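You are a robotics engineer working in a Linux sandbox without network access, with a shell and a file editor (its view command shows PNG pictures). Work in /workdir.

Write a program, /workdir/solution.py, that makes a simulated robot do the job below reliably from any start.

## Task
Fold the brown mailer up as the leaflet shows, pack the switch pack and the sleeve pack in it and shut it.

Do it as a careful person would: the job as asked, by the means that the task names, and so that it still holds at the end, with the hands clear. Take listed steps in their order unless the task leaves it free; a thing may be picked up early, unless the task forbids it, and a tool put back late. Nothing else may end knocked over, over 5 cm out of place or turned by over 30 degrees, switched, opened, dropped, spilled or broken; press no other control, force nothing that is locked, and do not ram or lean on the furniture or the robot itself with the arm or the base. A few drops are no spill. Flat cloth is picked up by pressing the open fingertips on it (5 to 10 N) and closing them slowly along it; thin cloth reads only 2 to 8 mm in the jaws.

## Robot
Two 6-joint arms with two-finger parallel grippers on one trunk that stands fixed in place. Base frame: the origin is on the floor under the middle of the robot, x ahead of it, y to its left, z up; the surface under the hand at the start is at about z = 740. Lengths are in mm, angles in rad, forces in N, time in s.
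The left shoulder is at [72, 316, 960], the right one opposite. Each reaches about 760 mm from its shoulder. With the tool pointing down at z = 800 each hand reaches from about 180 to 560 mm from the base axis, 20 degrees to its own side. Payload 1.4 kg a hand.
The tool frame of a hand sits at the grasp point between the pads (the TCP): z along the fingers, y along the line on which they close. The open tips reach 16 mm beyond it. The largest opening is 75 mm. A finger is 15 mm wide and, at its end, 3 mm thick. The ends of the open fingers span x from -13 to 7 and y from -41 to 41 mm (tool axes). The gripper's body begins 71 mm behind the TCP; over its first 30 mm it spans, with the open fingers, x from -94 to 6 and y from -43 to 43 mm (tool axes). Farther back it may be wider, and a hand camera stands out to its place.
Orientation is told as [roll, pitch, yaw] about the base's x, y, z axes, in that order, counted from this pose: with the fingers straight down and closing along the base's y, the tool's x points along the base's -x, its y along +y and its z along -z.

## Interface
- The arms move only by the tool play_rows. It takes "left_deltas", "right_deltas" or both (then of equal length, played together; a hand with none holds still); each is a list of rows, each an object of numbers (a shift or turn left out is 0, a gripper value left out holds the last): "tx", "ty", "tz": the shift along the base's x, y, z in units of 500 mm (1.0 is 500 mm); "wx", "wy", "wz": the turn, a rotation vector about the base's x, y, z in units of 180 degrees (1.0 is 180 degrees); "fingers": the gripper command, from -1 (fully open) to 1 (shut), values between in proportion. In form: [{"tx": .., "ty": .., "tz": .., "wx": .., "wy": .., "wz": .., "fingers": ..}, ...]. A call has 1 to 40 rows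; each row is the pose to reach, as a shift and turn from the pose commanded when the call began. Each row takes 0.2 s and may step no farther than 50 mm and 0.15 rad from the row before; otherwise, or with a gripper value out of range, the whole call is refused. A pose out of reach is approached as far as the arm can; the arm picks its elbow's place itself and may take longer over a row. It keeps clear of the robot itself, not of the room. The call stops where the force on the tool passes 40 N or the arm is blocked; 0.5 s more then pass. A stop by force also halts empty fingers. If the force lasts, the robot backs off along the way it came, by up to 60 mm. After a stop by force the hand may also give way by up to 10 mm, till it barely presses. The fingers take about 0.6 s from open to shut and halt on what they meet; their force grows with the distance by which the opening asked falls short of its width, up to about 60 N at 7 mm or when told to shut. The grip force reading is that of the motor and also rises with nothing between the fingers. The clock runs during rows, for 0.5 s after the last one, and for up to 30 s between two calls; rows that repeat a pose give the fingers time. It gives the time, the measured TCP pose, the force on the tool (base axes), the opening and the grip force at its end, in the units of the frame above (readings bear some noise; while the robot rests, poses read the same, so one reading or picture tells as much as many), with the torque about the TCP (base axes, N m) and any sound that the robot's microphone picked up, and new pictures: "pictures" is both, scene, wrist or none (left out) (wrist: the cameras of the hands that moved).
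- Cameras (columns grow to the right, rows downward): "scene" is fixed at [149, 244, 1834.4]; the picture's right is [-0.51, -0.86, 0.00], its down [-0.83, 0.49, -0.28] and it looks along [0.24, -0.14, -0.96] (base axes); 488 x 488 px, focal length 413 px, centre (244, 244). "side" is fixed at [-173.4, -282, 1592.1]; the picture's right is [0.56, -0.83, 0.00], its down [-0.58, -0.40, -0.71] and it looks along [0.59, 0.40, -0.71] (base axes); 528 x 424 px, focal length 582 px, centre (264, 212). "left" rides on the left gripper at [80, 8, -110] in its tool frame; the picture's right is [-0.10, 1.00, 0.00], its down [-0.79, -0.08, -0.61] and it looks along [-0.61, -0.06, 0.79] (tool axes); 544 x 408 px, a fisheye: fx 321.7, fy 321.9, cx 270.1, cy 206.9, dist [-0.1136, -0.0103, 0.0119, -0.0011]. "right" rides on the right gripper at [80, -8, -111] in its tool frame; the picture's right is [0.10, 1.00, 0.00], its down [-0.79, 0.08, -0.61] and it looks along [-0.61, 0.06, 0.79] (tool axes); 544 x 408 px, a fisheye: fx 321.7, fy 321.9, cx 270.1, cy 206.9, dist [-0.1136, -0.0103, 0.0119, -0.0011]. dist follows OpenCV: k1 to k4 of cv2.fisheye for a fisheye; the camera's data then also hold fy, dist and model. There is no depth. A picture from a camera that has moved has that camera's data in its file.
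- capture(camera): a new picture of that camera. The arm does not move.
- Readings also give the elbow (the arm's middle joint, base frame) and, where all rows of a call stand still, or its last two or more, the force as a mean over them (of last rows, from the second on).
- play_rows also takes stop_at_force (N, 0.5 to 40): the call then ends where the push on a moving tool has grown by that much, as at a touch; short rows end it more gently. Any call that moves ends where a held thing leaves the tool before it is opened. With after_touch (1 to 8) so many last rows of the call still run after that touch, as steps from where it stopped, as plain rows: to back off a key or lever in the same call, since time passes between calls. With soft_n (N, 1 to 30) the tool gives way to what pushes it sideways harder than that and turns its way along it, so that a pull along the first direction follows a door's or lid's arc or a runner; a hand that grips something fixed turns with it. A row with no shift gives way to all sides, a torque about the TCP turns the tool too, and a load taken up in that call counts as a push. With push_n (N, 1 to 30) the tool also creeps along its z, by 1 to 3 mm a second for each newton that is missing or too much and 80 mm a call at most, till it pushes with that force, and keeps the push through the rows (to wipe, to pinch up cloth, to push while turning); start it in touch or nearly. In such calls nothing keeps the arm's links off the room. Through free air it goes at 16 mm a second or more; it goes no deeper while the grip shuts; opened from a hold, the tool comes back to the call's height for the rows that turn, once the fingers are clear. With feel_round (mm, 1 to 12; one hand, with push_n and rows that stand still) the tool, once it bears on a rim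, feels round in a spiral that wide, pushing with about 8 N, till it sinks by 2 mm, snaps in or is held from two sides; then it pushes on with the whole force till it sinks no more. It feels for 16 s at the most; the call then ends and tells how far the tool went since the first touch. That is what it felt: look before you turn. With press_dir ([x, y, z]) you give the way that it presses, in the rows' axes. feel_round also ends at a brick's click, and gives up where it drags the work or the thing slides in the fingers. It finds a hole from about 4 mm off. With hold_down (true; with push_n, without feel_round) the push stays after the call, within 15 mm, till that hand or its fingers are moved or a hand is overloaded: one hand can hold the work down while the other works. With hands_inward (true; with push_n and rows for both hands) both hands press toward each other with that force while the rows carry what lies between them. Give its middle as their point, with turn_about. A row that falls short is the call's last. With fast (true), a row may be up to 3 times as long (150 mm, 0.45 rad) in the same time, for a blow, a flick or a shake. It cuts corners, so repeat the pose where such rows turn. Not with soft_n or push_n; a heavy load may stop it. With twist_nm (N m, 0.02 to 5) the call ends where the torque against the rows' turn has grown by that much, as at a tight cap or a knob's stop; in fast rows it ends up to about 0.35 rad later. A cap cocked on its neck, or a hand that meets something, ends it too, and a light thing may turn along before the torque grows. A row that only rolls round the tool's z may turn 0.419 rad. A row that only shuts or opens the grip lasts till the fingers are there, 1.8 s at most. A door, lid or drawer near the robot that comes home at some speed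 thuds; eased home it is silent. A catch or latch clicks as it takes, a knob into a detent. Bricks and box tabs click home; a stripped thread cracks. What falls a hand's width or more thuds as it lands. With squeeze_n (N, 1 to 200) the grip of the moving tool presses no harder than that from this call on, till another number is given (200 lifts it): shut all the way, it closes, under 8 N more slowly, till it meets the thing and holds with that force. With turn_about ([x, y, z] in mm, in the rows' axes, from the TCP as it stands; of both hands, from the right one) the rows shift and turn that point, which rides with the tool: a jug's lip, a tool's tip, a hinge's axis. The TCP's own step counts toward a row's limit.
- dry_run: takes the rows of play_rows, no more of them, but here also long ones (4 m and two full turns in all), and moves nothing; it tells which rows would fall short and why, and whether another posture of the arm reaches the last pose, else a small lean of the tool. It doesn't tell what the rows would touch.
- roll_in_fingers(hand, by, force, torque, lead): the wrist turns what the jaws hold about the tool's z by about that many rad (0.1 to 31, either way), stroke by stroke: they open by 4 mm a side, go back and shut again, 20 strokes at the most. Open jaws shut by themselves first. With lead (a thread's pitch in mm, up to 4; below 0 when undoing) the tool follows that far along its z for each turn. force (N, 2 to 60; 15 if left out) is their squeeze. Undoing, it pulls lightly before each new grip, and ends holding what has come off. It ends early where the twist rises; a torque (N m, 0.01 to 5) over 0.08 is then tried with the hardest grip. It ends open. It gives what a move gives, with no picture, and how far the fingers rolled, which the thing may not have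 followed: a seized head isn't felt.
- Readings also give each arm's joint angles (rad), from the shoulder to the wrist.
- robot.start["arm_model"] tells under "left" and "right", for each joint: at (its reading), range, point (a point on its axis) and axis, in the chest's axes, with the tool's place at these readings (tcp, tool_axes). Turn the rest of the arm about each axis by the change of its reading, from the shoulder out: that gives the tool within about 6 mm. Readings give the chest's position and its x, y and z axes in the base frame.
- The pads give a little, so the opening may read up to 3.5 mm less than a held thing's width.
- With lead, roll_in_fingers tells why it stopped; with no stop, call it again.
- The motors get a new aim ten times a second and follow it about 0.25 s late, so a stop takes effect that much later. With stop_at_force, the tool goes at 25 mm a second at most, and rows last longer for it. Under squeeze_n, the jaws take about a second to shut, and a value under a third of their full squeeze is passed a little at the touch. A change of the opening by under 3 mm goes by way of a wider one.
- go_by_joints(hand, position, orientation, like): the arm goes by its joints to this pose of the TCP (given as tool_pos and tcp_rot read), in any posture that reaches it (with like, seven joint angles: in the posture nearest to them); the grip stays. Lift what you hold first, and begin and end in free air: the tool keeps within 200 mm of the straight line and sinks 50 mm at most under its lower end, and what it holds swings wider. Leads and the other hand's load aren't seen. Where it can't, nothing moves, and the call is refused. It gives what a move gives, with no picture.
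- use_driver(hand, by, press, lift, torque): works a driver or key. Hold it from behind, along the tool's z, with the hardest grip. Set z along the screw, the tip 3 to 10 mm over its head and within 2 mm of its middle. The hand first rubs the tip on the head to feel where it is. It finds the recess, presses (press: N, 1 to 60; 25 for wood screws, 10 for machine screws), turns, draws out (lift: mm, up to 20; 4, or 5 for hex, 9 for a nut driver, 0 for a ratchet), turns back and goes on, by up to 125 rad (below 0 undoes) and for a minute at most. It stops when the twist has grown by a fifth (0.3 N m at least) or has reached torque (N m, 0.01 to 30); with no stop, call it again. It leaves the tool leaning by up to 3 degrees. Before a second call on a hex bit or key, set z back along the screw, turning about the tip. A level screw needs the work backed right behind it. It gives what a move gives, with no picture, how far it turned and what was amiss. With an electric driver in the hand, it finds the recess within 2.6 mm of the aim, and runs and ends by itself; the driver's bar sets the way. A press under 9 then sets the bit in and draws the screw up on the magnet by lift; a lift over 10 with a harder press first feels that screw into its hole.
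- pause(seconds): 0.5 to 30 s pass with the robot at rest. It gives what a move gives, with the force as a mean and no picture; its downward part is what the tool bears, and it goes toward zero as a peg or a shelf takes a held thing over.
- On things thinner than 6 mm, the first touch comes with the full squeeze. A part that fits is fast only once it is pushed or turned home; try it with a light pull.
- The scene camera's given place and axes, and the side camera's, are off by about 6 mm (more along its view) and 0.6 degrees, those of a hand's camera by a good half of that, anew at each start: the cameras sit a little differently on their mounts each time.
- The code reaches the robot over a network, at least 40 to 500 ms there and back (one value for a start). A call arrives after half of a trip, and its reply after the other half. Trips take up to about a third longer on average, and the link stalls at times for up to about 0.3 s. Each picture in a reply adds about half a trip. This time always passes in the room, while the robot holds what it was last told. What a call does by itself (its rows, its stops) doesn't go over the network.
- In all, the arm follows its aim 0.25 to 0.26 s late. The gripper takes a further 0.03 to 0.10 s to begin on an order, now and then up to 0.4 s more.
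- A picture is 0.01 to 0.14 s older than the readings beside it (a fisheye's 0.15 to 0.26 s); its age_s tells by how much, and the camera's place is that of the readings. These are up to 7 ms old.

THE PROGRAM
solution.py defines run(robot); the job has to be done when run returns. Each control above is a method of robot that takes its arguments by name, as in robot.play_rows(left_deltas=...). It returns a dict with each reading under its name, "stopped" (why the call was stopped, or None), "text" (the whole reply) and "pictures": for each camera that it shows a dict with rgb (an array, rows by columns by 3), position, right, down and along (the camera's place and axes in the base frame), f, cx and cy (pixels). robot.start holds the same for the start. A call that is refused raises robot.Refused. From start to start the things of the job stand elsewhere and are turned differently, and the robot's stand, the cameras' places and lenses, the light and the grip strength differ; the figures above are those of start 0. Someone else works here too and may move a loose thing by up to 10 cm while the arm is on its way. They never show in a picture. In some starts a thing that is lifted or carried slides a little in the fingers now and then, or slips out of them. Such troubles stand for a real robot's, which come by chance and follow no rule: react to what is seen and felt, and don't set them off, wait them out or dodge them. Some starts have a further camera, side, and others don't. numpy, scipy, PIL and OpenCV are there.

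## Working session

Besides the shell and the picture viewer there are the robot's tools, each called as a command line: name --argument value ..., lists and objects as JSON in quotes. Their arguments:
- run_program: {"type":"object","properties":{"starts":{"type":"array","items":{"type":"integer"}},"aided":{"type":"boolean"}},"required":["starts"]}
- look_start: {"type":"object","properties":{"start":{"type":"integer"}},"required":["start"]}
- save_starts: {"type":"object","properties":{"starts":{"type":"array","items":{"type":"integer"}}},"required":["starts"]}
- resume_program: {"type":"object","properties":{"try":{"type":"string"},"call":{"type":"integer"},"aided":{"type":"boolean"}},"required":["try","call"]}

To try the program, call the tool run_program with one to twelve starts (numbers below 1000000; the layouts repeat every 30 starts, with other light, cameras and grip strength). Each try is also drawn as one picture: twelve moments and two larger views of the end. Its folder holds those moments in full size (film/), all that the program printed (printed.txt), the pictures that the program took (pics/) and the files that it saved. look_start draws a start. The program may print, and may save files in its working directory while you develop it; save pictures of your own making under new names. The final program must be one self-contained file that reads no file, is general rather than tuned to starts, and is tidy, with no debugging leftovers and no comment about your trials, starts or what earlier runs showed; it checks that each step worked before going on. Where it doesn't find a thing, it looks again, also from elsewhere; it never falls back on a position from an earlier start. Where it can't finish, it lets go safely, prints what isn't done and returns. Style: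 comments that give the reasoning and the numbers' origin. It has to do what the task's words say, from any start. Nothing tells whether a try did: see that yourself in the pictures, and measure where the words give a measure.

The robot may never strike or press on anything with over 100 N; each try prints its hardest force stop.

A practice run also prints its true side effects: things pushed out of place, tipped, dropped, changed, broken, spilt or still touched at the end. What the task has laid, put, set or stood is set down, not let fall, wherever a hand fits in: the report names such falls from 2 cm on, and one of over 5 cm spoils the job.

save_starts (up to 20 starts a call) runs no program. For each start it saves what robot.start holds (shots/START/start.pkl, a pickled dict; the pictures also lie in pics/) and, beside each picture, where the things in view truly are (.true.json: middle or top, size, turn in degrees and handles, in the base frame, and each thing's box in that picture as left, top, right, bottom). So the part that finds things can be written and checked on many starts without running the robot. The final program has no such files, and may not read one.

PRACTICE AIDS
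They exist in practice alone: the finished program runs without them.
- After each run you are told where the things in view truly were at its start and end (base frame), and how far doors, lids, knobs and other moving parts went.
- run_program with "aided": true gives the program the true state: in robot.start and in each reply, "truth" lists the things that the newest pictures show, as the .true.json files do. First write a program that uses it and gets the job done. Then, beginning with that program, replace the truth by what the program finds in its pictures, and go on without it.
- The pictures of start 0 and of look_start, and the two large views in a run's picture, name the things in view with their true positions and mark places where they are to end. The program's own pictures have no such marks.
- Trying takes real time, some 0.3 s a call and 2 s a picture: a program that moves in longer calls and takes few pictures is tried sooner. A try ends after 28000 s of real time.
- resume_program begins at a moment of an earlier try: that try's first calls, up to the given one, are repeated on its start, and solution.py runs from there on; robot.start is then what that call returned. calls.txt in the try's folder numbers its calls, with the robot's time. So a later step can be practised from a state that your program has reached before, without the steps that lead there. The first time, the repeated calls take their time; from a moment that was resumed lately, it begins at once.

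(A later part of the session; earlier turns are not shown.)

View /workdir/dev/a.png

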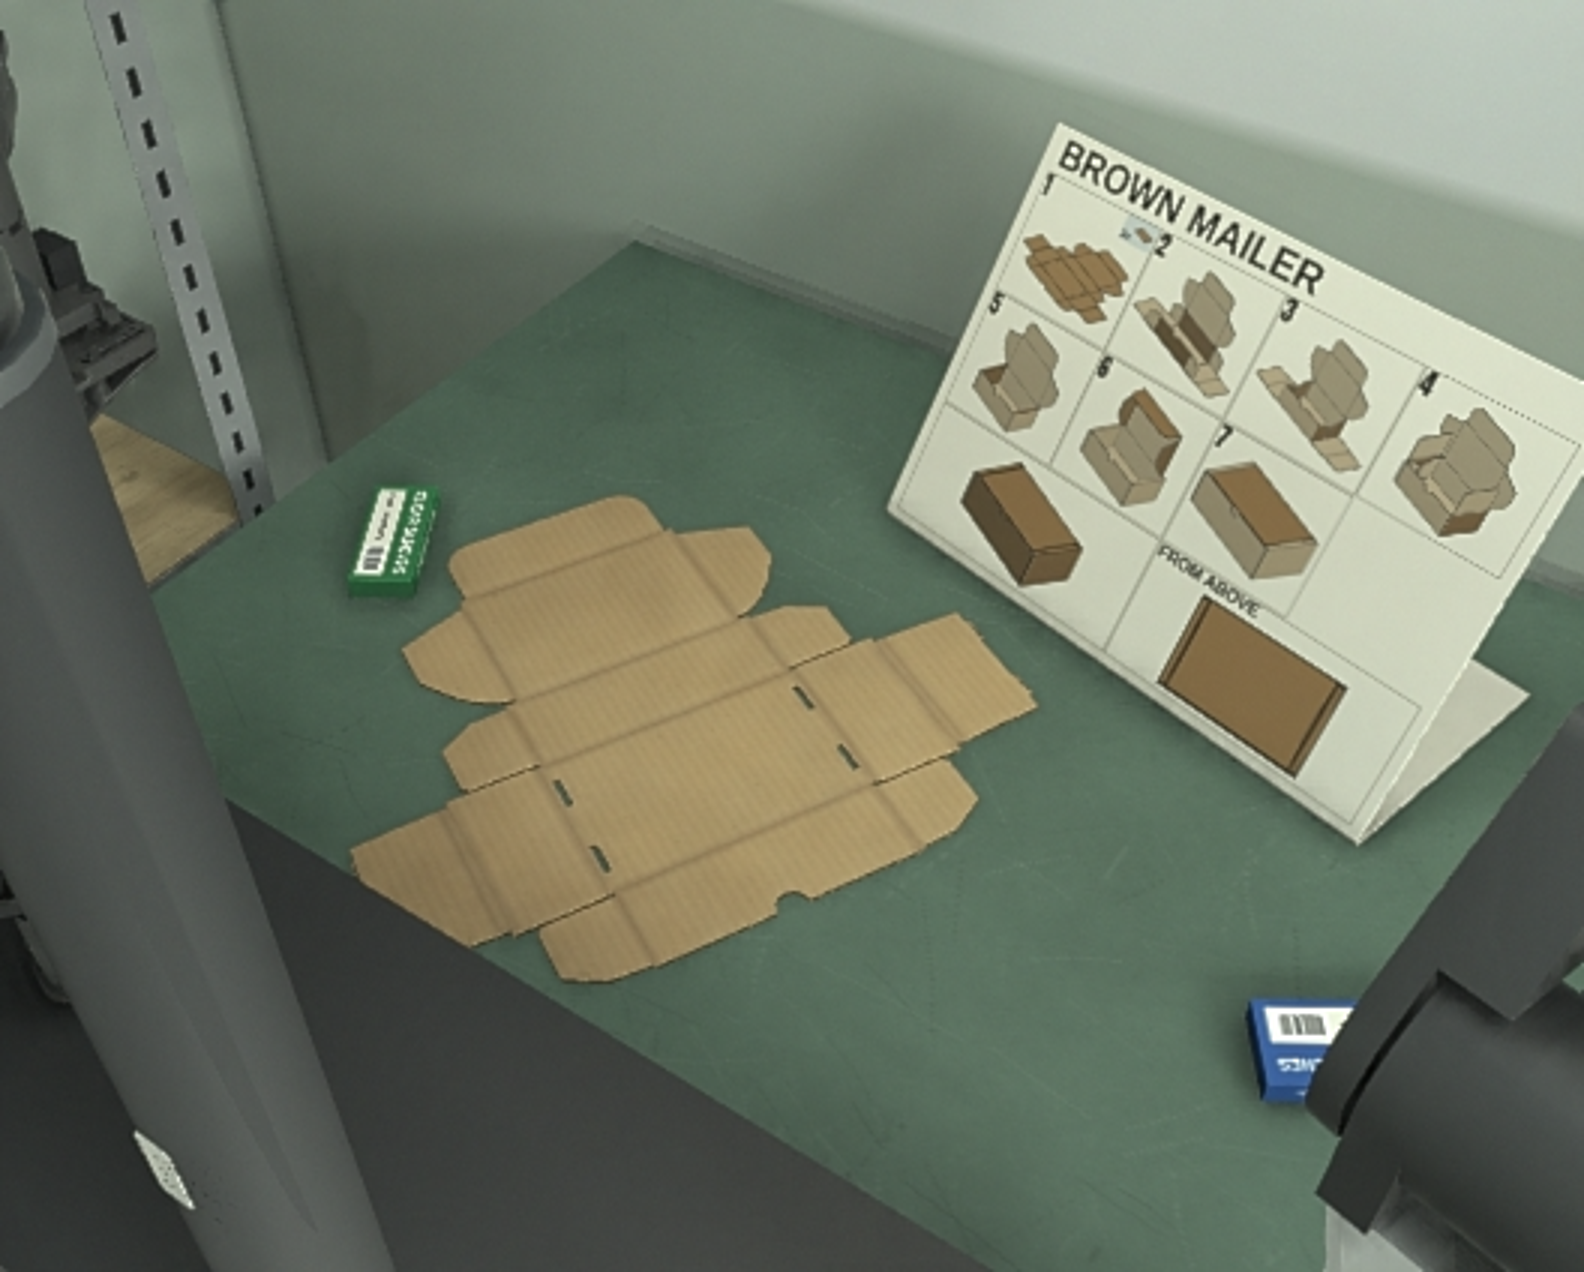

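View /workdir/dev/b.png

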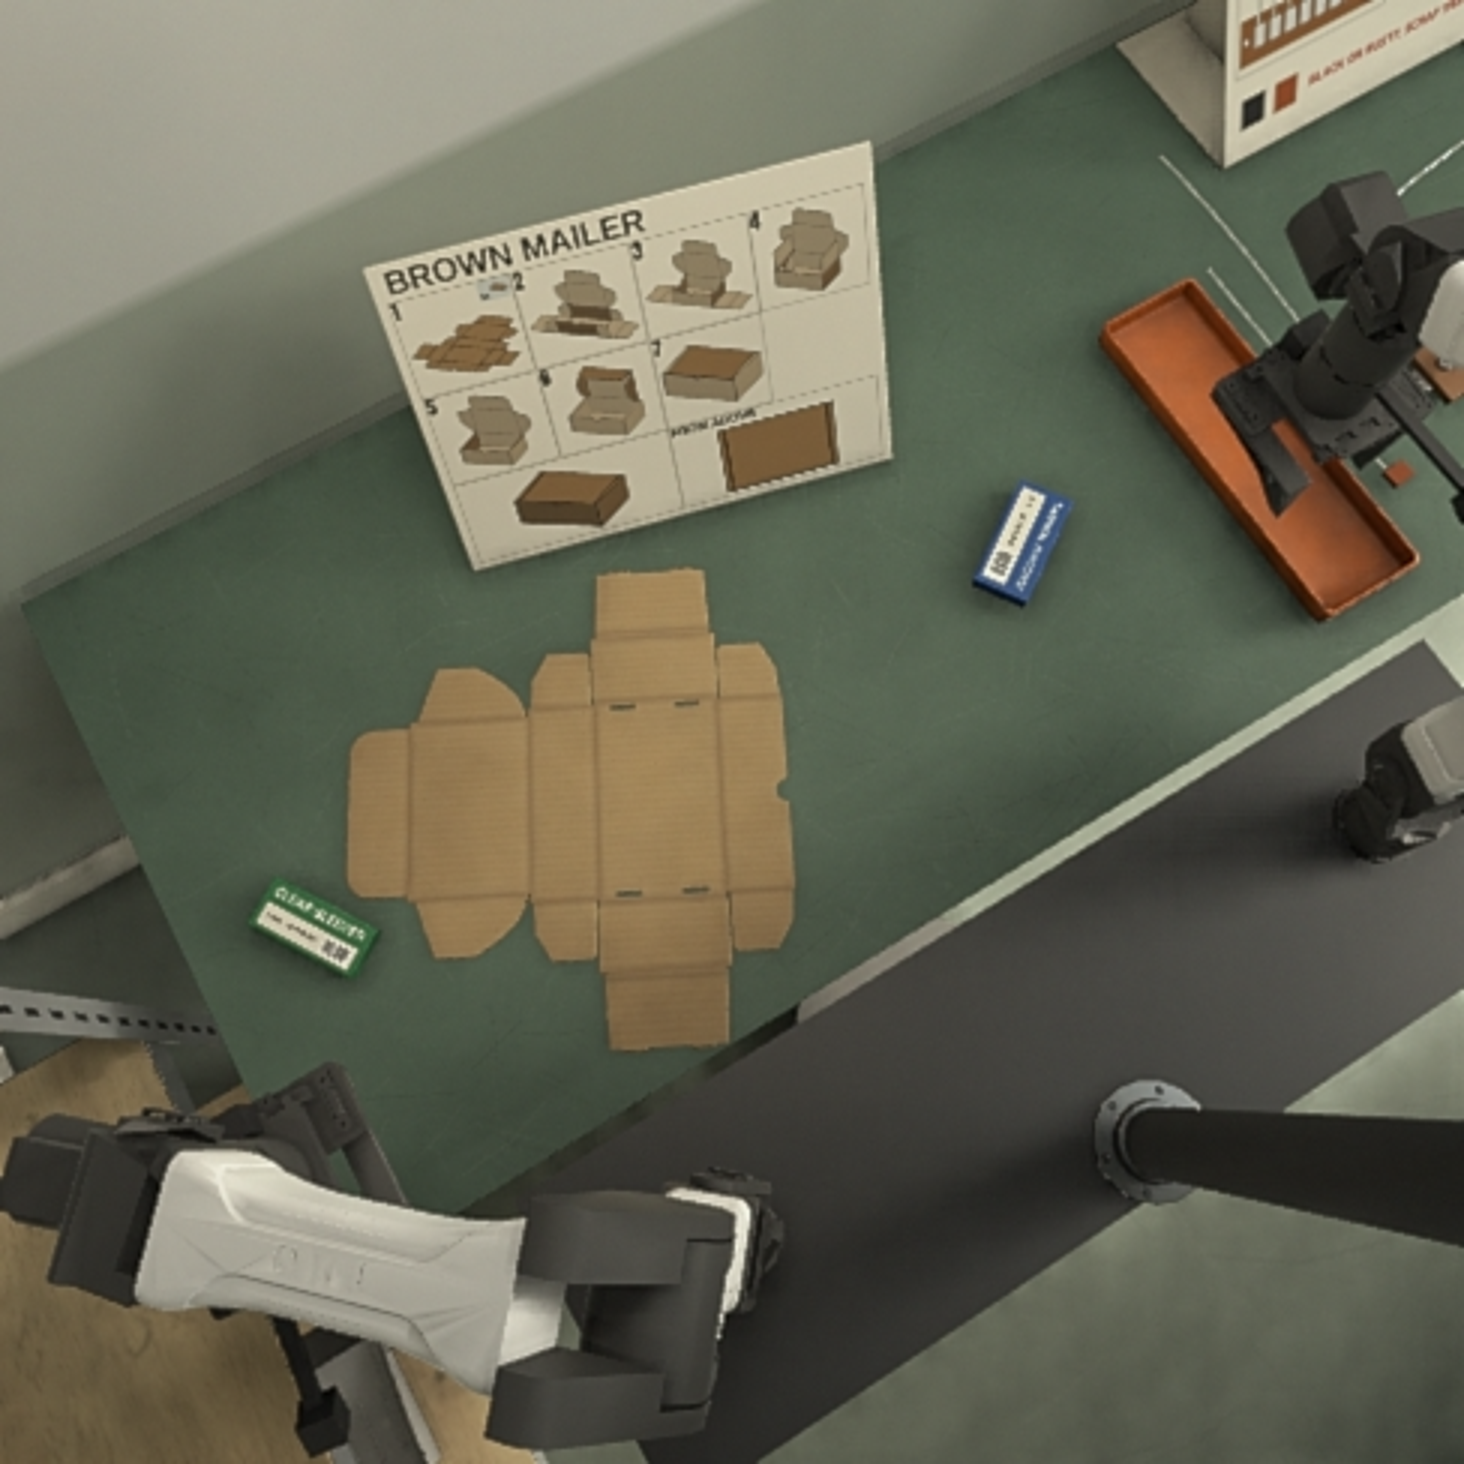

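View /workdir/dev/sc0.png

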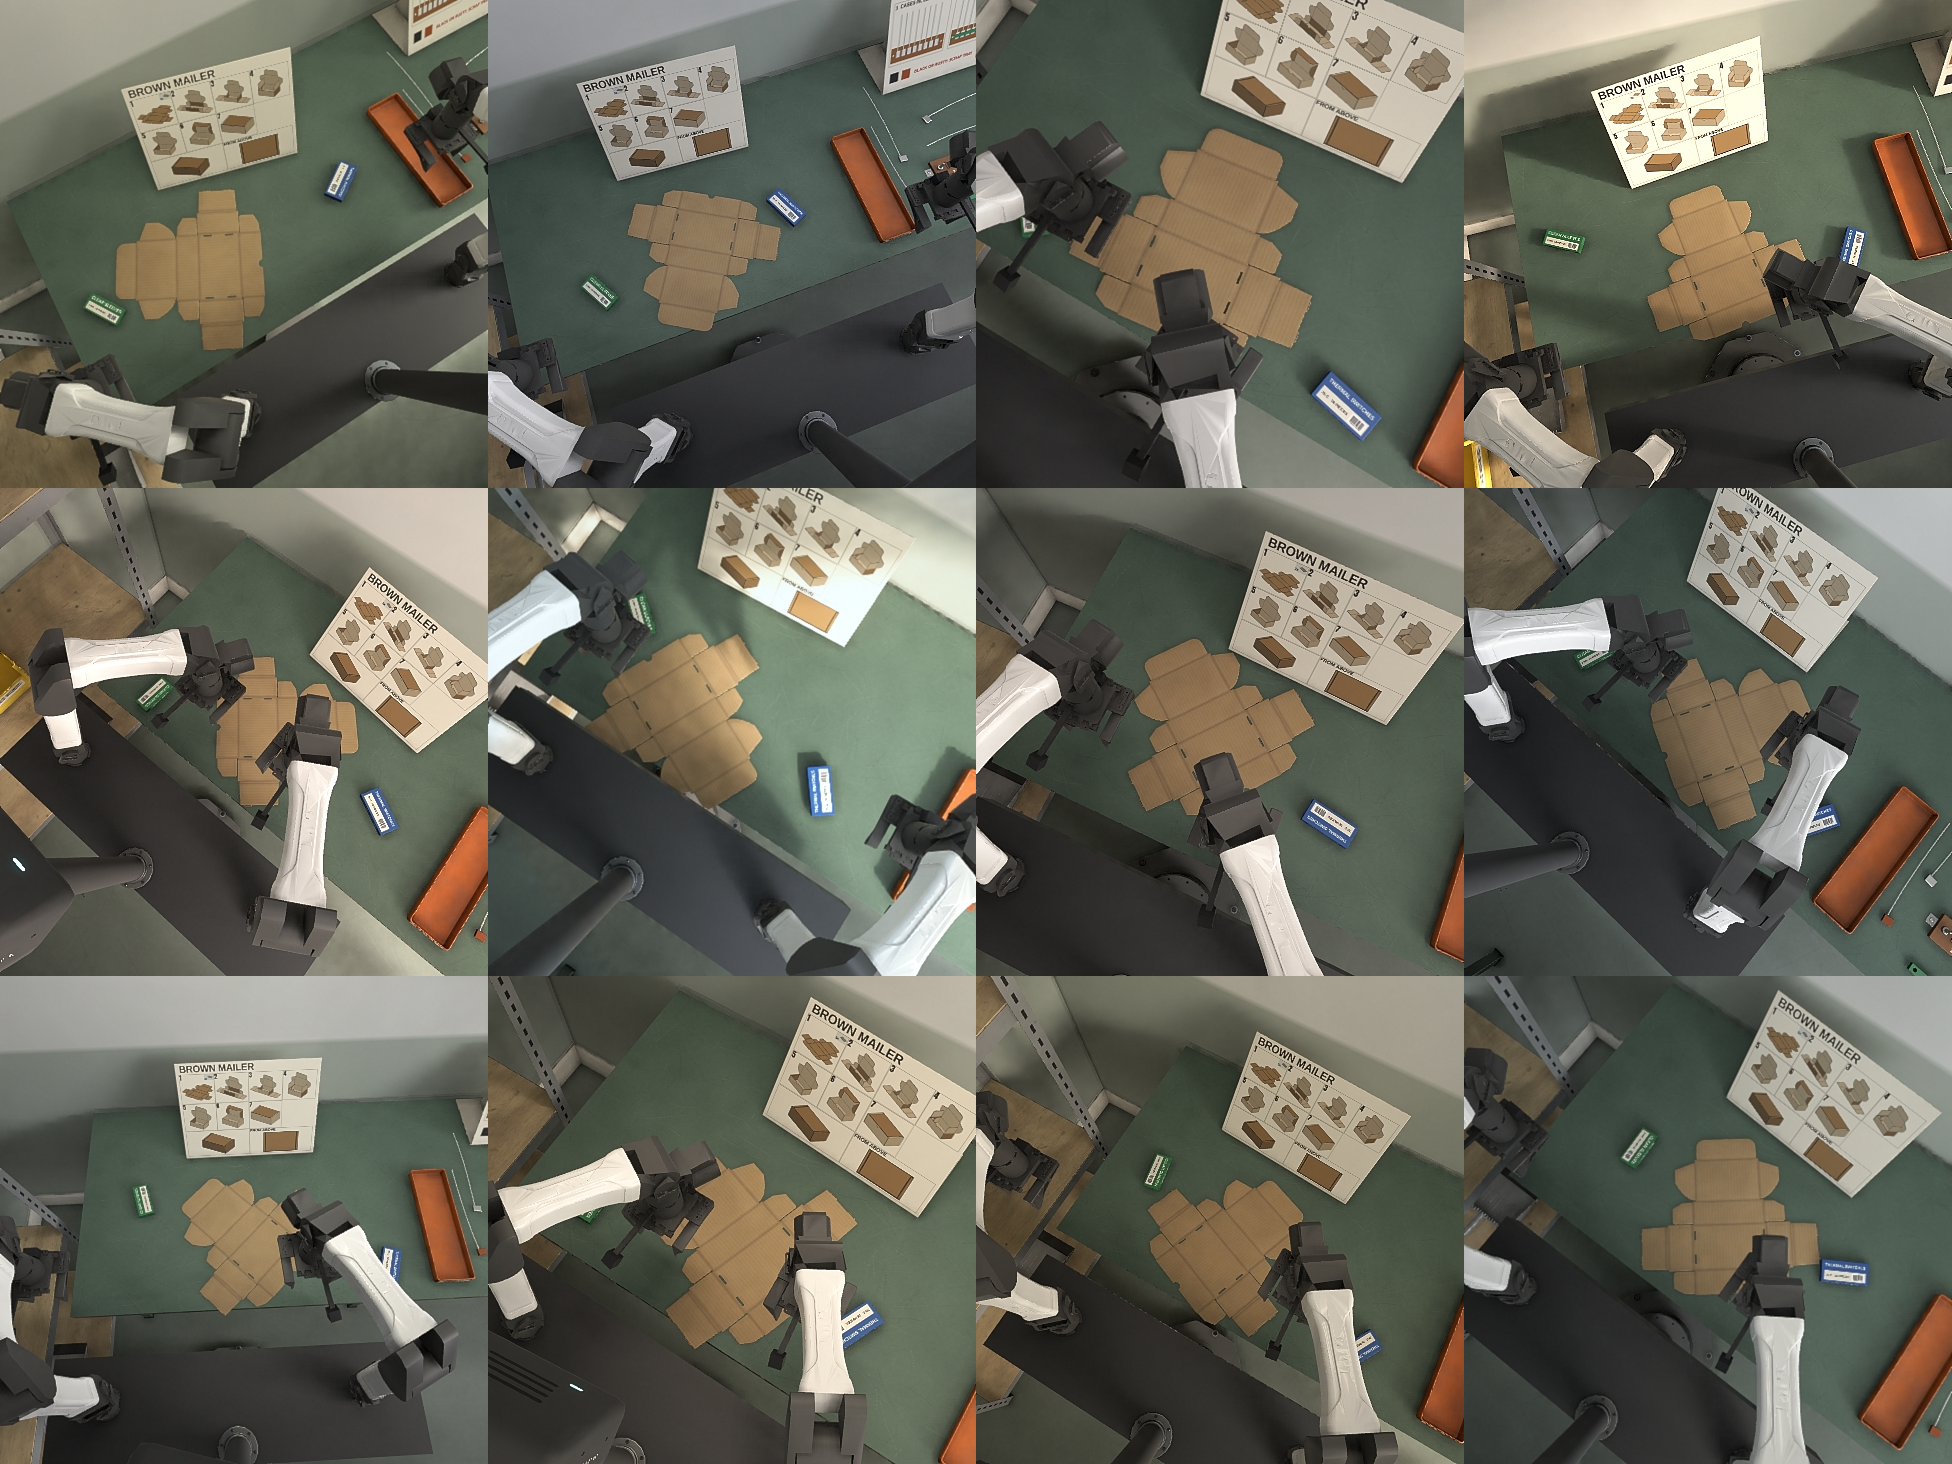

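```bash
cd /workdir; cat > dev/geo.py <<'E'
import json,pickle,glob,numpy as np,collections
acc=collections.defaultdict(list)
names=collections.Counter()
for s in range(30):
    th={}
    for f in glob.glob(f'shots/{s}/pics/*.true.json'):
        for t in json.load(open(f))['things']: th[t['name']]=t
    m=th['brown mailer']; a=np.radians(m['yaw']); R=np.array([[np.cos(a),np.sin(a),0],[-np.sin(a),np.cos(a),0],[0,0,1]])
    for n,t in th.items():
        names[n]+=1
        if 'pivot' in t:
            acc[n].append(np.r_[R@(np.array(t['centre'])-m['centre']),R@(np.array(t['pivot'])-m['centre']),R@t['axis'],R@(np.array(t.get('handles',[t['centre']])[0])-m['centre']),t['now']])
    d=pickle.load(open(f'shots/{s}/start.pkl','rb'))
    print(s,[ (c,d['pictures'][c]['position'].round().tolist(),d['pictures'][c]['f']) for c in ('scene','side')], th['scrap tray']['centre'], [ (n,t.get('centre')) for n,t in th.items() if 'leaf' in n], d['left_tool_pos'], d['right_tool_pos'])
np.set_printoptions(precision=1,suppress=True,linewidth=200)
for n,v in acc.items(): print(n,len(v),np.mean(v,0))
print(names)
E
python3 dev/geo.py
python3 -c "
from PIL import Image
ims=[Image.open(f'shots/{s}/pics/000_side.png') for s in range(30)]
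W=Image.new('RGB',(4*488,4*392))
for i,im in enumerate(ims[:16]): W.paste(im.resize((488,392)),((i%4)*488,(i//4)*392))
W.save(f'dev/a.png')
"
```

```text
0 [('scene', [149.0, 244.0, 1834.0], 412.7), ('side', [-173.0, -282.0, 1592.0], 582.5)] [405.0, -490.0, 754.0] [] [190.7, 525.1, 977.6] [307.2, -380.8, 951.0]
1 [('scene', [152.0, 116.0, 1840.0], 392.9), ('side', [639.0, -999.0, 1751.0], 582.5)] [505.0, -440.0, 754.0] [] [231.0, 501.1, 1008.4] [291.3, -423.2, 955.7]Traceback (most recent call last):
  File "/workdir/dev/geo.py", line 14, in <module>
    print(s,[ (c,d['pictures'][c]['position'].round().tolist(),d['pictures'][c]['f']) for c in ('scene','side')], th['scrap tray']['centre'], [ (n,t.get('centre')) for n,t in th.items() if 'leaf' in n], d['left_tool_pos'], d['right_tool_pos'])
                                                                                                                  ~~^^^^^^^^^^^^^^
KeyError: 'scrap tray'
```

View /workdir/dev/a.png

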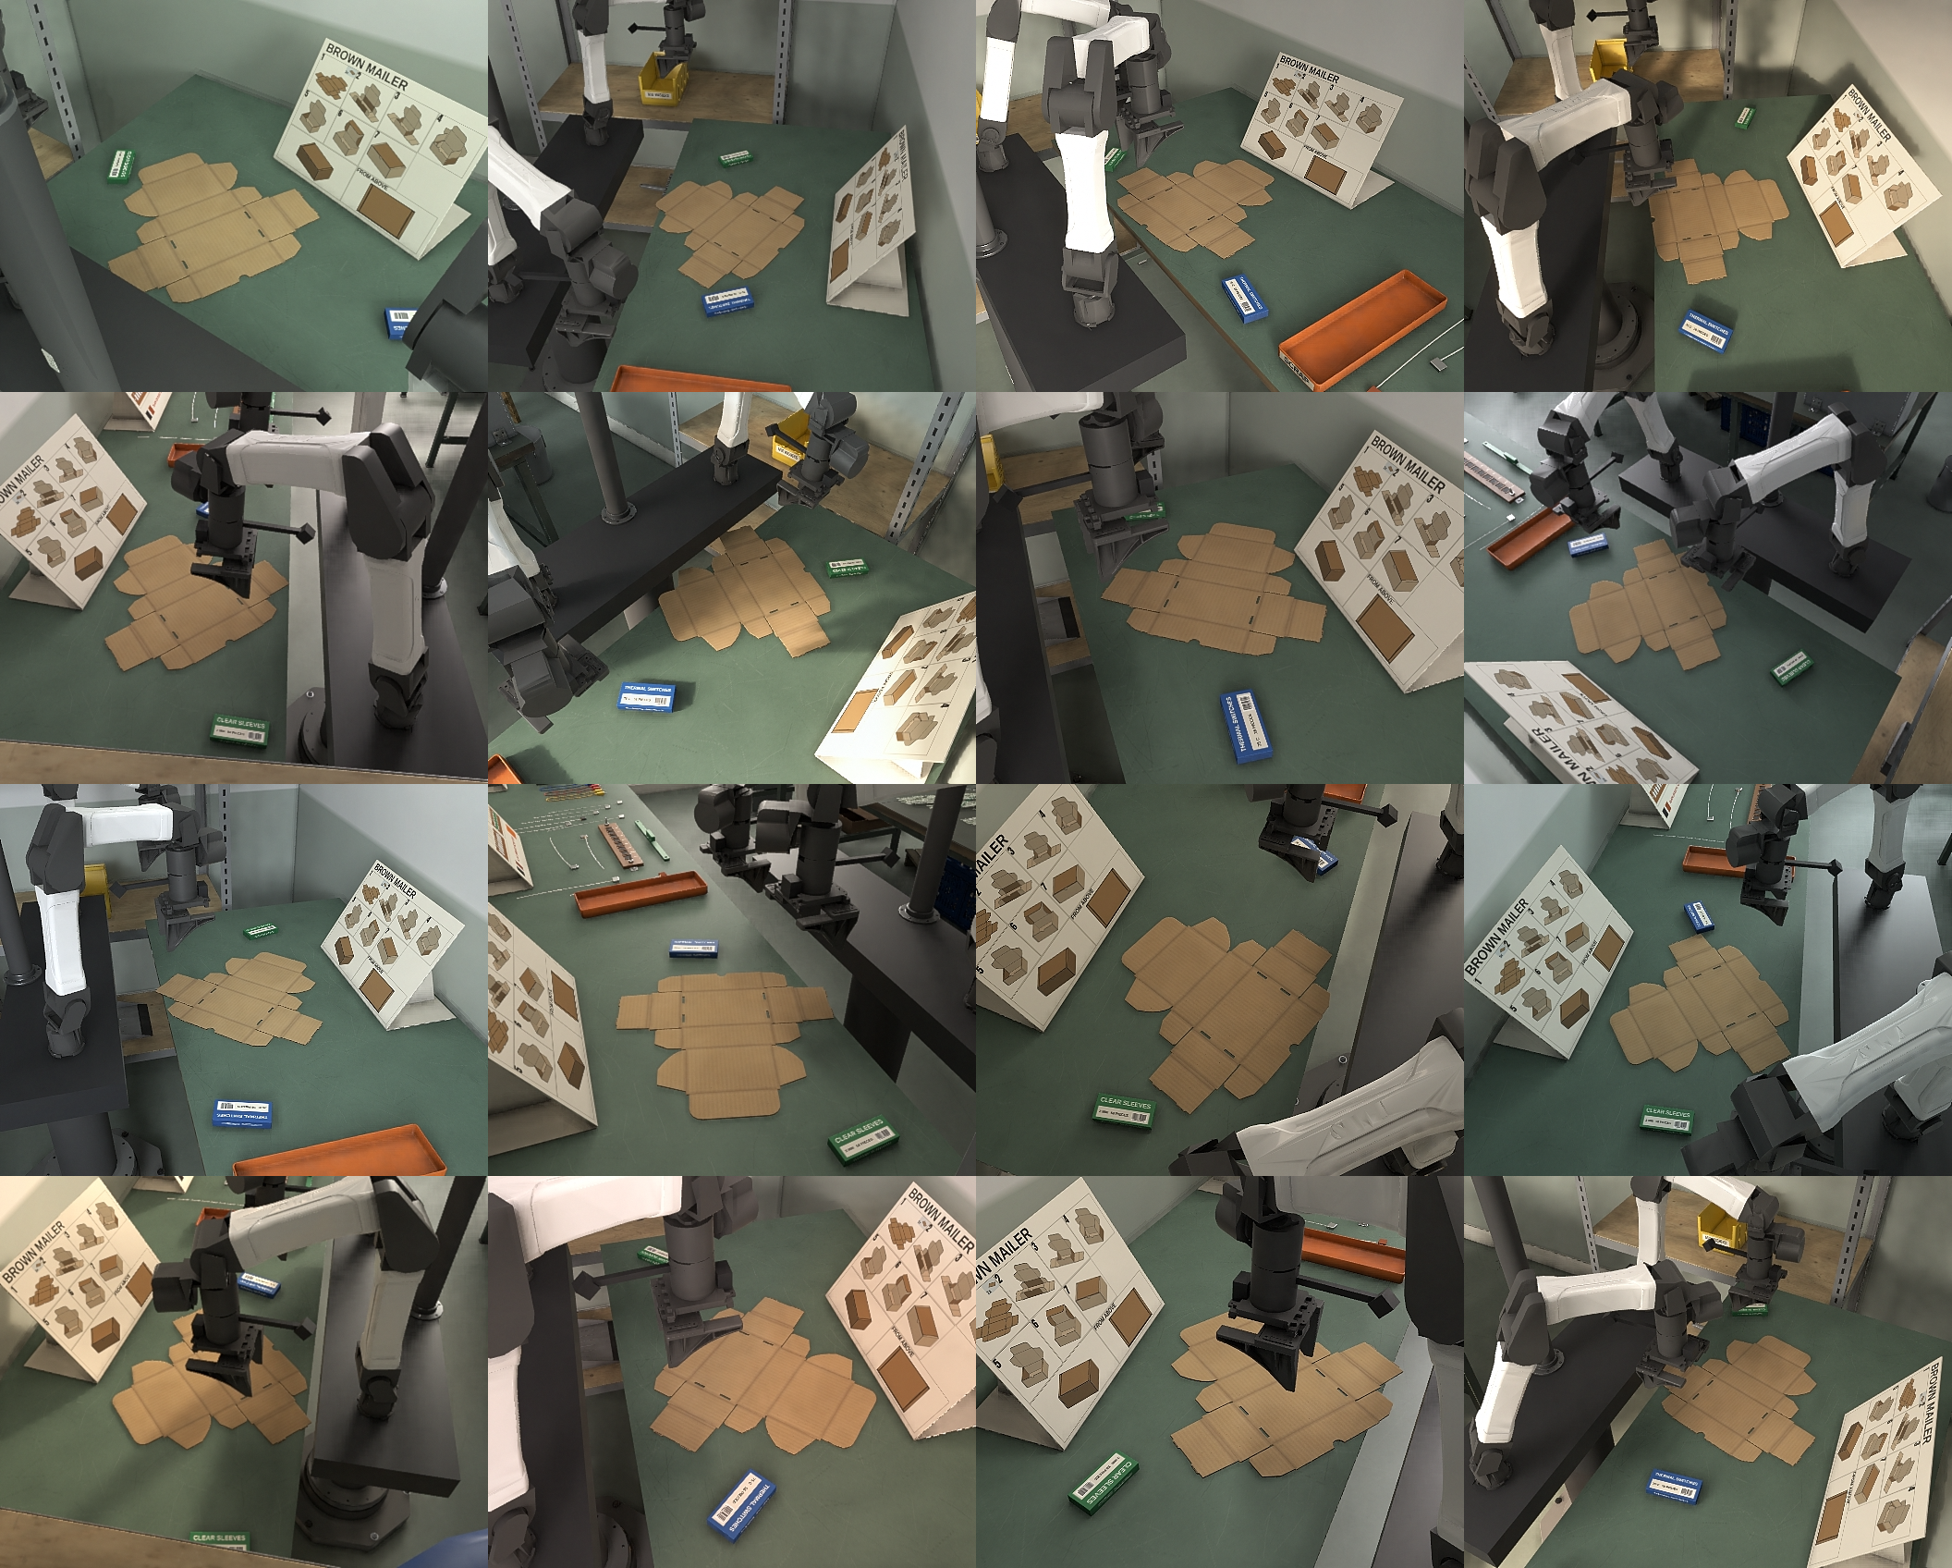

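```bash
cd /workdir; sed -i "s/th\['scrap tray'\]\['centre'\]/th.get('scrap tray',{}).get('centre')/; s/, \[ (n,t.get('centre')) for n,t in th.items() if 'leaf' in n\]//" dev/geo.py; python3 dev/geo.py
```

```text
0 [('scene', [149.0, 244.0, 1834.0], 412.7), ('side', [-173.0, -282.0, 1592.0], 582.5)] [405.0, -490.0, 754.0] [190.7, 525.1, 977.6] [307.2, -380.8, 951.0]
1 [('scene', [152.0, 116.0, 1840.0], 392.9), ('side', [639.0, -999.0, 1751.0], 582.5)] [505.0, -440.0, 754.0] [231.0, 501.1, 1008.4] [291.3, -423.2, 955.7]
2 [('scene', [301.0, -109.0, 1834.0], 601.2), ('side', [-132.0, -964.0, 1559.0], 582.5)] None [355.2, 170.0, 951.3] [256.4, -89.2, 1017.1]
3 [('scene', [273.0, 163.0, 1860.0], 410.6), ('side', [374.0, -570.0, 1598.0], 392.5)] None [231.6, 501.6, 1010.4] [268.9, -48.1, 998.4]
4 [('scene', [132.0, -165.0, 1833.0], 399.5), ('side', [279.0, 668.0, 1531.0], 477.0)] None [317.9, 109.3, 956.4] [293.8, -152.7, 1022.3]
5 [('scene', [257.0, -77.0, 1778.0], 428.0), ('side', [724.0, -445.0, 1587.0], 455.1)] [405.0, -590.0, 754.0] [300.7, 260.5, 955.3] [296.9, -399.6, 952.7]
6 [('scene', [268.0, -52.0, 1783.0], 452.9), ('side', [224.0, -648.0, 1406.0], 533.7)] None [357.5, 253.8, 956.5] [266.7, -64.2, 985.9]
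7 [('scene', [198.0, -185.0, 1800.0], 419.7), ('side', [758.0, 399.0, 1623.0], 404.5)] None [312.8, 111.2, 957.1] [374.4, -229.8, 956.0]
8 [('scene', [105.0, -19.0, 1840.0], 383.4), ('side', [186.0, -1186.0, 1551.0], 582.5)] None [290.3, 419.7, 955.0] [285.0, -172.9, 1010.4]
9 [('scene', [49.0, -187.0, 2099.0], 670.4), ('side', [742.0, 745.0, 1438.0], 552.0)] None [301.6, 147.2, 985.3] [305.7, -135.0, 957.0]
10 [('scene', [184.0, -33.0, 1825.0], 406.6), ('side', [254.0, 563.0, 1685.0], 581.1)] None [238.9, 495.3, 991.9] [313.0, -112.5, 981.5]
11 [('scene', [295.0, -26.0, 1797.0], 419.7), ('side', [350.0, 634.0, 1602.0], 458.8)] None [260.1, 467.3, 955.1] [312.5, -114.5, 956.8]
12 [('scene', [427.0, 173.0, 1858.0], 426.2), ('side', [204.0, 874.0, 1566.0], 510.7)] None [284.2, 349.3, 957.4] [272.0, -8.8, 988.4]
13 [('scene', [260.0, 89.0, 1824.0], 460.4), ('side', [267.0, -621.0, 1480.0], 529.2)] None [320.6, 229.0, 1023.5] [312.8, -114.0, 995.3]
14 [('scene', [254.0, -152.0, 1794.0], 526.8), ('side', [185.0, 614.0, 1426.0], 582.5)] [455.0, -540.0, 754.0] [321.7, 95.6, 956.8] [251.2, -477.9, 1011.0]
15 [('scene', [123.0, 45.0, 1786.0], 367.0), ('side', [701.0, -633.0, 1786.0], 573.5)] None [320.7, 327.1, 956.0] [271.5, 1.6, 978.9]
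16 [('scene', [333.0, 42.0, 1839.0], 475.5), ('side', [700.0, -605.0, 1522.0], 438.1)] None [343.3, 199.7, 979.0] [321.5, -91.9, 956.5]
17 [('scene', [268.0, -87.0, 1823.0], 591.8), ('side', [200.0, -1229.0, 2035.0], 582.5)] None [302.4, 144.0, 978.2] [304.2, -137.1, 956.6]
18 [('scene', [80.0, 214.0, 2178.0], 653.9), ('side', [-303.0, 585.0, 1834.0], 582.5)] [505.0, -590.0, 754.0] [338.5, 511.3, 952.1] [316.9, -539.2, 952.7]
19 [('scene', [336.0, -343.0, 1778.0], 428.0), ('side', [863.0, 694.0, 1354.0], 447.4)] [505.0, -590.0, 754.0] [297.9, 152.5, 1004.4] [269.5, -459.3, 955.3]
20 [('scene', [287.0, 70.0, 1853.0], 398.5), ('side', [12.0, -435.0, 1631.0], 395.9)] [505.0, -540.0, 754.0] [267.0, 461.2, 959.9] [258.2, -463.8, 988.9]
21 [('scene', [284.0, -4.0, 1848.0], 397.6), ('side', [904.0, 689.0, 1409.0], 470.5)] [555.0, -590.0, 754.0] [307.3, 134.8, 1014.2] [246.4, -480.3, 1020.5]
22 [('scene', [110.0, 20.0, 1736.0], 508.5), ('side', [85.0, -916.0, 1591.0], 582.5)] None [316.1, 236.8, 999.5] [269.6, -44.4, 951.5]
23 [('scene', [-29.0, 297.0, 2148.0], 578.8), ('side', [48.0, -398.0, 1708.0], 541.1)] [505.0, -540.0, 754.0] [283.4, 570.4, 952.2] [361.3, -472.5, 952.5]
24 [('scene', [149.0, 111.0, 2206.0], 522.4), ('side', [102.0, 497.0, 1706.0], 444.1)] [505.0, -490.0, 754.0] [306.5, 543.8, 957.6] [275.7, -445.4, 979.2]
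25 [('scene', [175.0, -164.0, 1843.0], 336.6), ('side', [784.0, -445.0, 1686.0], 432.5)] [455.0, -490.0, 754.0] [367.8, 274.1, 951.8] [285.9, -423.8, 987.8]
26 [('scene', [238.0, -106.0, 1801.0], 446.3), ('side', [279.0, 592.0, 1644.0], 487.9)] None [252.3, 481.5, 955.1] [308.1, -126.5, 978.8]
27 [('scene', [299.0, -178.0, 1816.0], 394.9), ('side', [744.0, 501.0, 1644.0], 409.7)] None [356.8, 171.8, 952.3] [353.4, -175.3, 951.6]
28 [('scene', [50.0, 62.0, 2177.0], 571.2), ('side', [302.0, -732.0, 1943.0], 582.5)] [455.0, -490.0, 754.0] [271.6, 581.4, 958.3] [291.7, -413.0, 973.4]
29 [('scene', [235.0, -133.0, 1749.0], 541.1), ('side', [660.0, -667.0, 1354.0], 474.1)] None [356.5, 168.7, 952.1] [305.6, -126.2, 951.3]
brown mailer left lid wing 13 [-104.6  172.9    0.   -82.   170.6    0.    -0.     1.     0.  -126.2  184.2    0.     0. ]
brown mailer left inner wall 26 [-191.     0.1    0.  -161.     0.     0.     0.     1.     0.  -213.4    0.1   -0.1    0. ]
brown mailer left back ear 18 [-114.8   85.6    0.   -89.8   87.6    0.     0.     1.     0.  -134.5   81.7    0.     0. ]
brown mailer left wall top 26 [-157.8   -0.1    0.  -154.2   -0.1    0.     0.     1.     0.  -157.8   -0.1    0.     0. ]
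brown mailer left outer wall 25 [-124.    -0.2    0.   -93.2   -0.2    0.     0.     1.     0.  -124.    -0.2    0.     0. ]
brown mailer lid 11 [ -0.1 172.4   0.    0.1 117.4   0.    1.    0.    0.   -0.1 172.4   0.    0. ]
brown mailer tuck flap 9 [  0.5 254.1  -0.8   0.5 226.9  -0.8   1.   -0.    0.    0.6 273.1  -1.    0. ]
brown mailer back wall 24 [ 0.2 87.   0.  -0.  56.4  0.   1.  -0.   0.   0.2 87.   0.  -0. ]
brown mailer right lid wing 11 [104.6 172.8   0.   82.1 170.5   0.   -0.   -1.    0.  126.  184.2   0.    0. ]
brown mailer left front ear 25 [-114.9  -85.7    0.   -89.9  -87.9    0.     0.     1.     0.  -134.4  -81.7    0.     0. ]
brown mailer front wall 23 [ -0.  -86.8   0.   -0.  -56.7   0.   -1.    0.    0.   -0.  -86.8   0.    0. ]
brown mailer right front ear 20 [114.8 -86.    0.   89.9 -88.1   0.   -0.   -1.    0.  134.4 -82.2   0.    0. ]
brown mailer right outer wall 18 [124.1  -0.1   0.   93.2  -0.1   0.   -0.   -1.    0.  124.1  -0.1   0.    0. ]
brown mailer right wall top 18 [157.9  -0.    0.  154.3  -0.2   0.   -0.   -1.    0.  157.9  -0.    0.    0. ]
brown mailer right inner wall 18 [191.1  -0.1   0.  161.2  -0.1   0.   -0.   -1.    0.  213.4  -0.3   0.    0. ]
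brown mailer right back ear 14 [115.   85.4   0.   89.9  87.6   0.   -0.   -1.    0.  134.5  81.5   0.    0. ]
Counter({'brown mailer': 30, 'switch pack': 30, 'brown mailer inside': 30, 'sleeve pack': 30, 'brown mailer left inner wall': 26, 'brown mailer left wall top': 26, 'brown mailer left outer wall': 25, 'brown mailer left front ear': 25, 'brown mailer back wall': 24, 'brown mailer front wall': 23, 'brown mailer right front ear': 20, 'brown mailer left back ear': 18, 'brown mailer right outer wall': 18, 'brown mailer right wall top': 18, 'brown mailer right inner wall': 18, 'brown mailer right back ear': 14, 'brown mailer left lid wing': 13, 'scrap tray': 12, 'rusty switch': 11, 'brown mailer lid': 11, 'brown mailer right lid wing': 11, 'brown mailer tuck flap': 9, 'switch lead': 8, 'bright switch': 7, 'parts bin': 1})
```

```bash
cd /workdir; pip list 2>/dev/null; which gcc g++ cc clang ffmpeg; cat > dev/kin.py <<'E'
import pickle,numpy as np
from scipy.spatial.transform import Rotation as Rot
np.set_printoptions(precision=3,suppress=True,linewidth=200)
for s in (0,1,5):
  d=pickle.load(open(f'shots/{s}/start.pkl','rb'))
  for side in ('left','right'):
    m=d['arm_model'][side]
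    q=np.array([0,0,0,np.pi/2,0,np.pi/2,0])
    T=np.eye(4); out=[]
    for i in (0,1,3,4,5,6):
        p=np.array(m['point'][i]); a=np.array(m['axis'][i]); a/=np.linalg.norm(a)
        out.append(np.r_[T[:3,:3]@p+T[:3,3],T[:3,:3]@a])
        R=Rot.from_rotvec(a*(q[i]-m['at'][i])).as_matrix(); M=np.eye(4); M[:3,:3]=R; M[:3,3]=p-R@p; T=T@M
    print(side); print(np.array(out)); print(T[:3,:3]@m['tcp']+T[:3,3]); print(T[:3,:3]@np.array(m['tool_axes']).T)
E
python3 dev/kin.py
```

```text
left
[[ 60.    300.    -40.9     0.      0.     -1.   ]
 [ 80.006 299.919   0.     -0.      1.      0.   ]
 [ 80.03  300.039 263.973  -0.      1.     -0.   ]
 [325.001 300.02  324.019  -0.      1.     -0.   ]
 [399.053 300.01  363.531   0.      0.      1.   ]
 [434.313 300.054 324.046  -1.      0.      0.   ]]
[565.328 300.019 280.049]
[[-0.  0.  1.]
 [-0.  1. -0.]
 [-1.  0. -0.]]
right
[[  60.    -300.     -40.9      0.       0.       1.   ]
 [  79.988 -299.933    0.       0.       1.       0.   ]
 [  80.034 -300.011  264.034    0.       1.       0.   ]
 [ 325.042 -299.982  323.958    0.       1.       0.   ]
 [ 398.996 -300.017  363.409    0.      -0.      -1.   ]
 [ 434.247 -300.069  323.925    1.      -0.       0.   ]]
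[ 565.323 -300.034  280.03 ]
[[ 0. -0.  1.]
 [ 0.  1. -0.]
 [-1. -0.  0.]]
left
[[ 60.    300.    -40.9     0.      0.     -1.   ]
 [ 80.026 299.956   0.     -0.      1.      0.   ]
 [ 80.02  299.962 263.972  -0.      1.      0.   ]
 [325.037 300.035 324.025  -0.      1.     -0.   ]
 [399.098 300.023 363.475   0.     -0.      1.   ]
 [434.342 300.013 324.017  -1.     -0.      0.   ]]
[565.332 300.051 279.974]
[[ 0.  0.  1.]
 [ 0.  1.  0.]
 [-1.  0. -0.]]
right
[[  60.    -300.     -40.9      0.       0.       1.   ]
 [  80.012 -299.918   -0.      -0.       1.       0.   ]
 [  80.041 -300.01   263.971   -0.       1.      -0.   ]
 [ 324.998 -299.933  324.002   -0.       1.      -0.   ]
 [ 399.009 -299.963  363.515    0.       0.      -1.   ]
 [ 434.299 -299.974  323.976    1.       0.       0.   ]]
[ 565.332 -299.985  279.97 ]
[[ 0. -0.  1.]
 [ 0.  1.  0.]
 [-1.  0.  0.]]
left
[[ 60.    300.    -40.9     0.      0.     -1.   ]
 [ 80.011 299.968  -0.     -0.      1.      0.   ]
 [ 80.043 300.025 264.029  -0.      1.     -0.   ]
 [325.071 299.955 323.942  -0.      1.     -0.   ]
 [399.048 299.99  363.435   0.      0.      1.   ]
 [434.375 299.994 323.929  -1.      0.      0.   ]]
[565.316 300.062 279.925]
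[[-0.  0.  1.]
 [-0.  1. -0.]
 [-1. -0. -0.]]
right
[[  60.    -300.     -40.9      0.       0.       1.   ]
 [  79.986 -299.944   -0.       0.       1.       0.   ]
 [  79.996 -299.918  264.04     0.       1.       0.   ]
 [ 325.015 -299.997  324.006    0.       1.       0.   ]
 [ 399.013 -299.996  363.51     0.      -0.      -1.   ]
 [ 434.324 -300.032  324.03     1.      -0.       0.   ]]
[ 565.254 -299.985  280.054]
[[ 0.  0.  1.]
 [ 0.  1. -0.]
 [-1. -0.  0.]]which: no gcc in (/usr/local/sbin:/usr/local/bin:/usr/sbin:/usr/bin:/sbin:/bin)
which: no g++ in (/usr/local/sbin:/usr/local/bin:/usr/sbin:/usr/bin:/sbin:/bin)
which: no cc in (/usr/local/sbin:/usr/local/bin:/usr/sbin:/usr/bin:/sbin:/bin)
which: no clang in (/usr/local/sbin:/usr/local/bin:/usr/sbin:/usr/bin:/sbin:/bin)
which: no ffmpeg in (/usr/local/sbin:/usr/local/bin:/usr/sbin:/usr/bin:/sbin:/bin)
```

```bash
cd /workdir; mkdir -p src; cat > src/a_kin.py <<'E'
import time
import numpy as np
import cv2
from scipy import ndimage, optimize
from scipy.spatial.transform import Rotation as Rot

TABLE = 740.0
HANDS = ("left", "right")
SIGN = {"left": 1.0, "right": -1.0}
DOWN = np.diag([-1.0, 1.0, -1.0])      # tool axes with the fingers straight down
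X, Y, Z = np.eye(3)
rad, deg = np.radians, np.degrees


def unit(v):
    v = np.asarray(v, float)
    return v / np.linalg.norm(v)


def turn(axis, degrees):
    """Rotation matrix about an axis."""
    return cv2.Rodrigues(unit(axis) * rad(float(degrees)))[0]


def rotvec(R):
    return Rot.from_matrix(R).as_rotvec()


def from_rotvec(w):
    return cv2.Rodrigues(np.array(w, float))[0]


def pose(R=None, p=(0, 0, 0)):
    T = np.eye(4)
    if R is not None:
        T[:3, :3] = R
    T[:3, 3] = p
    return T


def inv(T):
    return pose(T[:3, :3].T, -T[:3, :3].T @ T[:3, 3])


def apply(T, pts):
    return np.asarray(pts, float) @ T[:3, :3].T + T[:3, 3]


def between(A, B, s):
    return pose(from_rotvec(s * rotvec(B[:3, :3] @ A[:3, :3].T)) @ A[:3, :3], A[:3, 3] + s * (B[:3, 3] - A[:3, 3]))


LIMITS = np.array([[-2.58, 3.01], [-1.53, 2.05], [0.035, 3.05], [-1.535, 1.535], [0.035, 3.106], [-2.059, 2.059]])


def joints_for(hand, T):
    """The six joint angles that put the TCP at T (elbow up), or None out of reach."""
    s = SIGN[hand]
    x, z = T[:3, 0], T[:3, 2]
    w = T[:3, 3] - 166.3 * z - 44.0 * x - (60.0, 300.0 * s, 960.0)
    a = np.arctan2(w[1], w[0])
    ahead, side = np.array([np.cos(a), np.sin(a), 0]), np.array([-np.sin(a), np.cos(a), 0])
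    pitch = np.arctan2(-z[2], z @ ahead)
    swing = np.arcsin(np.clip(z @ side, -1, 1))
    r, h = w @ ahead - 20 - 74 * np.cos(pitch), w[2] + 74 * np.sin(pitch)
    d, fore = np.hypot(r, h), np.hypot(245, 60)
    if d > 264 + fore - 1 or d < 40:
        return None
    q2 = np.arctan2(r, h) - np.arccos((264 ** 2 + d * d - fore ** 2) / (2 * 264 * d))
    q3 = np.arccos((d * d - 264 ** 2 - fore ** 2) / (2 * 264 * fore)) + np.arctan2(60, 245)
    x0 = -np.sin(pitch) * ahead - np.cos(pitch) * Z
    roll = np.arctan2(np.cross(x0, x) @ z, x0 @ x)
    return np.array([-s * a, q2, q3, pitch + np.pi / 2 - q2 - q3, np.pi / 2 + s * swing, -s * roll])


def chain(hand, q):
    """Frames of the six joints and the TCP for these joint angles."""
    s = SIGN[hand]
    steps = (((60, 300 * s, 960), -s * Z * q[0]), ((20, 0, 0), Y * q[1]), ((0, 0, 264), Y * (q[2] - np.pi / 2)),
             ((245, 0, 60), Y * q[3]), ((74, 0, 0), s * Z * (q[4] - np.pi / 2)), ((0, 0, 0), -s * X * q[5]),
             ((166.3, 0, -44), Y * np.pi / 2))
    T, frames = np.eye(4), []
    for p, w in steps:
        T = T @ pose(from_rotvec(w), p)
        frames.append(T)
    return frames


def read_pose(reply, hand):
    return pose(Rot.from_euler("xyz", reply[hand + "_tcp_rot"]).as_matrix() @ DOWN, reply[hand + "_tool_pos"])


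def read_joints(reply, hand):
    return np.delete(np.array(reply[hand + "_joint angles"], float), 2)
E
cat > dev/t1.py <<'E'
exec(open('/workdir/src/a_kin.py').read())
import pickle
np.set_printoptions(precision=3,suppress=True,linewidth=200)
for s in (0,1,5):
  d=pickle.load(open(f'shots/{s}/start.pkl','rb'))
  for h in HANDS:
    T=read_pose(d,h); q=read_joints(d,h); print(joints_for(h,T)-q, chain(h,q)[-1][:3,3]-T[:3,3], rotvec(chain(h,q)[-1][:3,:3]@T[:3,:3].T))
for h in HANDS:
  q=np.array([.3,.5,1.5,.4,1.0,.7]); print(joints_for(h,chain(h,q)[-1]))
E
python3 dev/t1.py
```

```text
[-0.001  0.    -0.001  0.001 -0.001  0.001] [ 0.034  0.218 -0.165] [ 0.001  0.001 -0.002]
[ 0.     0.001  0.    -0.001 -0.     0.   ] [-0.049 -0.117  0.257] [-0. -0.  0.]
[-0.    -0.001  0.     0.001  0.001 -0.   ] [ 0.376  0.102 -0.305] [-0.001 -0.001  0.   ]
[ 0.001  0.001 -0.     0.     0.001  0.002] [-0.148 -0.143  0.076] [ 0.001 -0.001  0.001]
[ 0.001 -0.002  0.     0.    -0.    -0.001] [ 0.182  0.109 -0.331] [0.    0.001 0.002]
[-0.001 -0.001  0.001  0.     0.001  0.001] [ 0.305  0.323 -0.065] [ 0.001 -0.     0.002]
[0.3 0.5 1.5 0.4 1.  0.7]
[0.3 0.5 1.5 0.4 1.  0.7]
```

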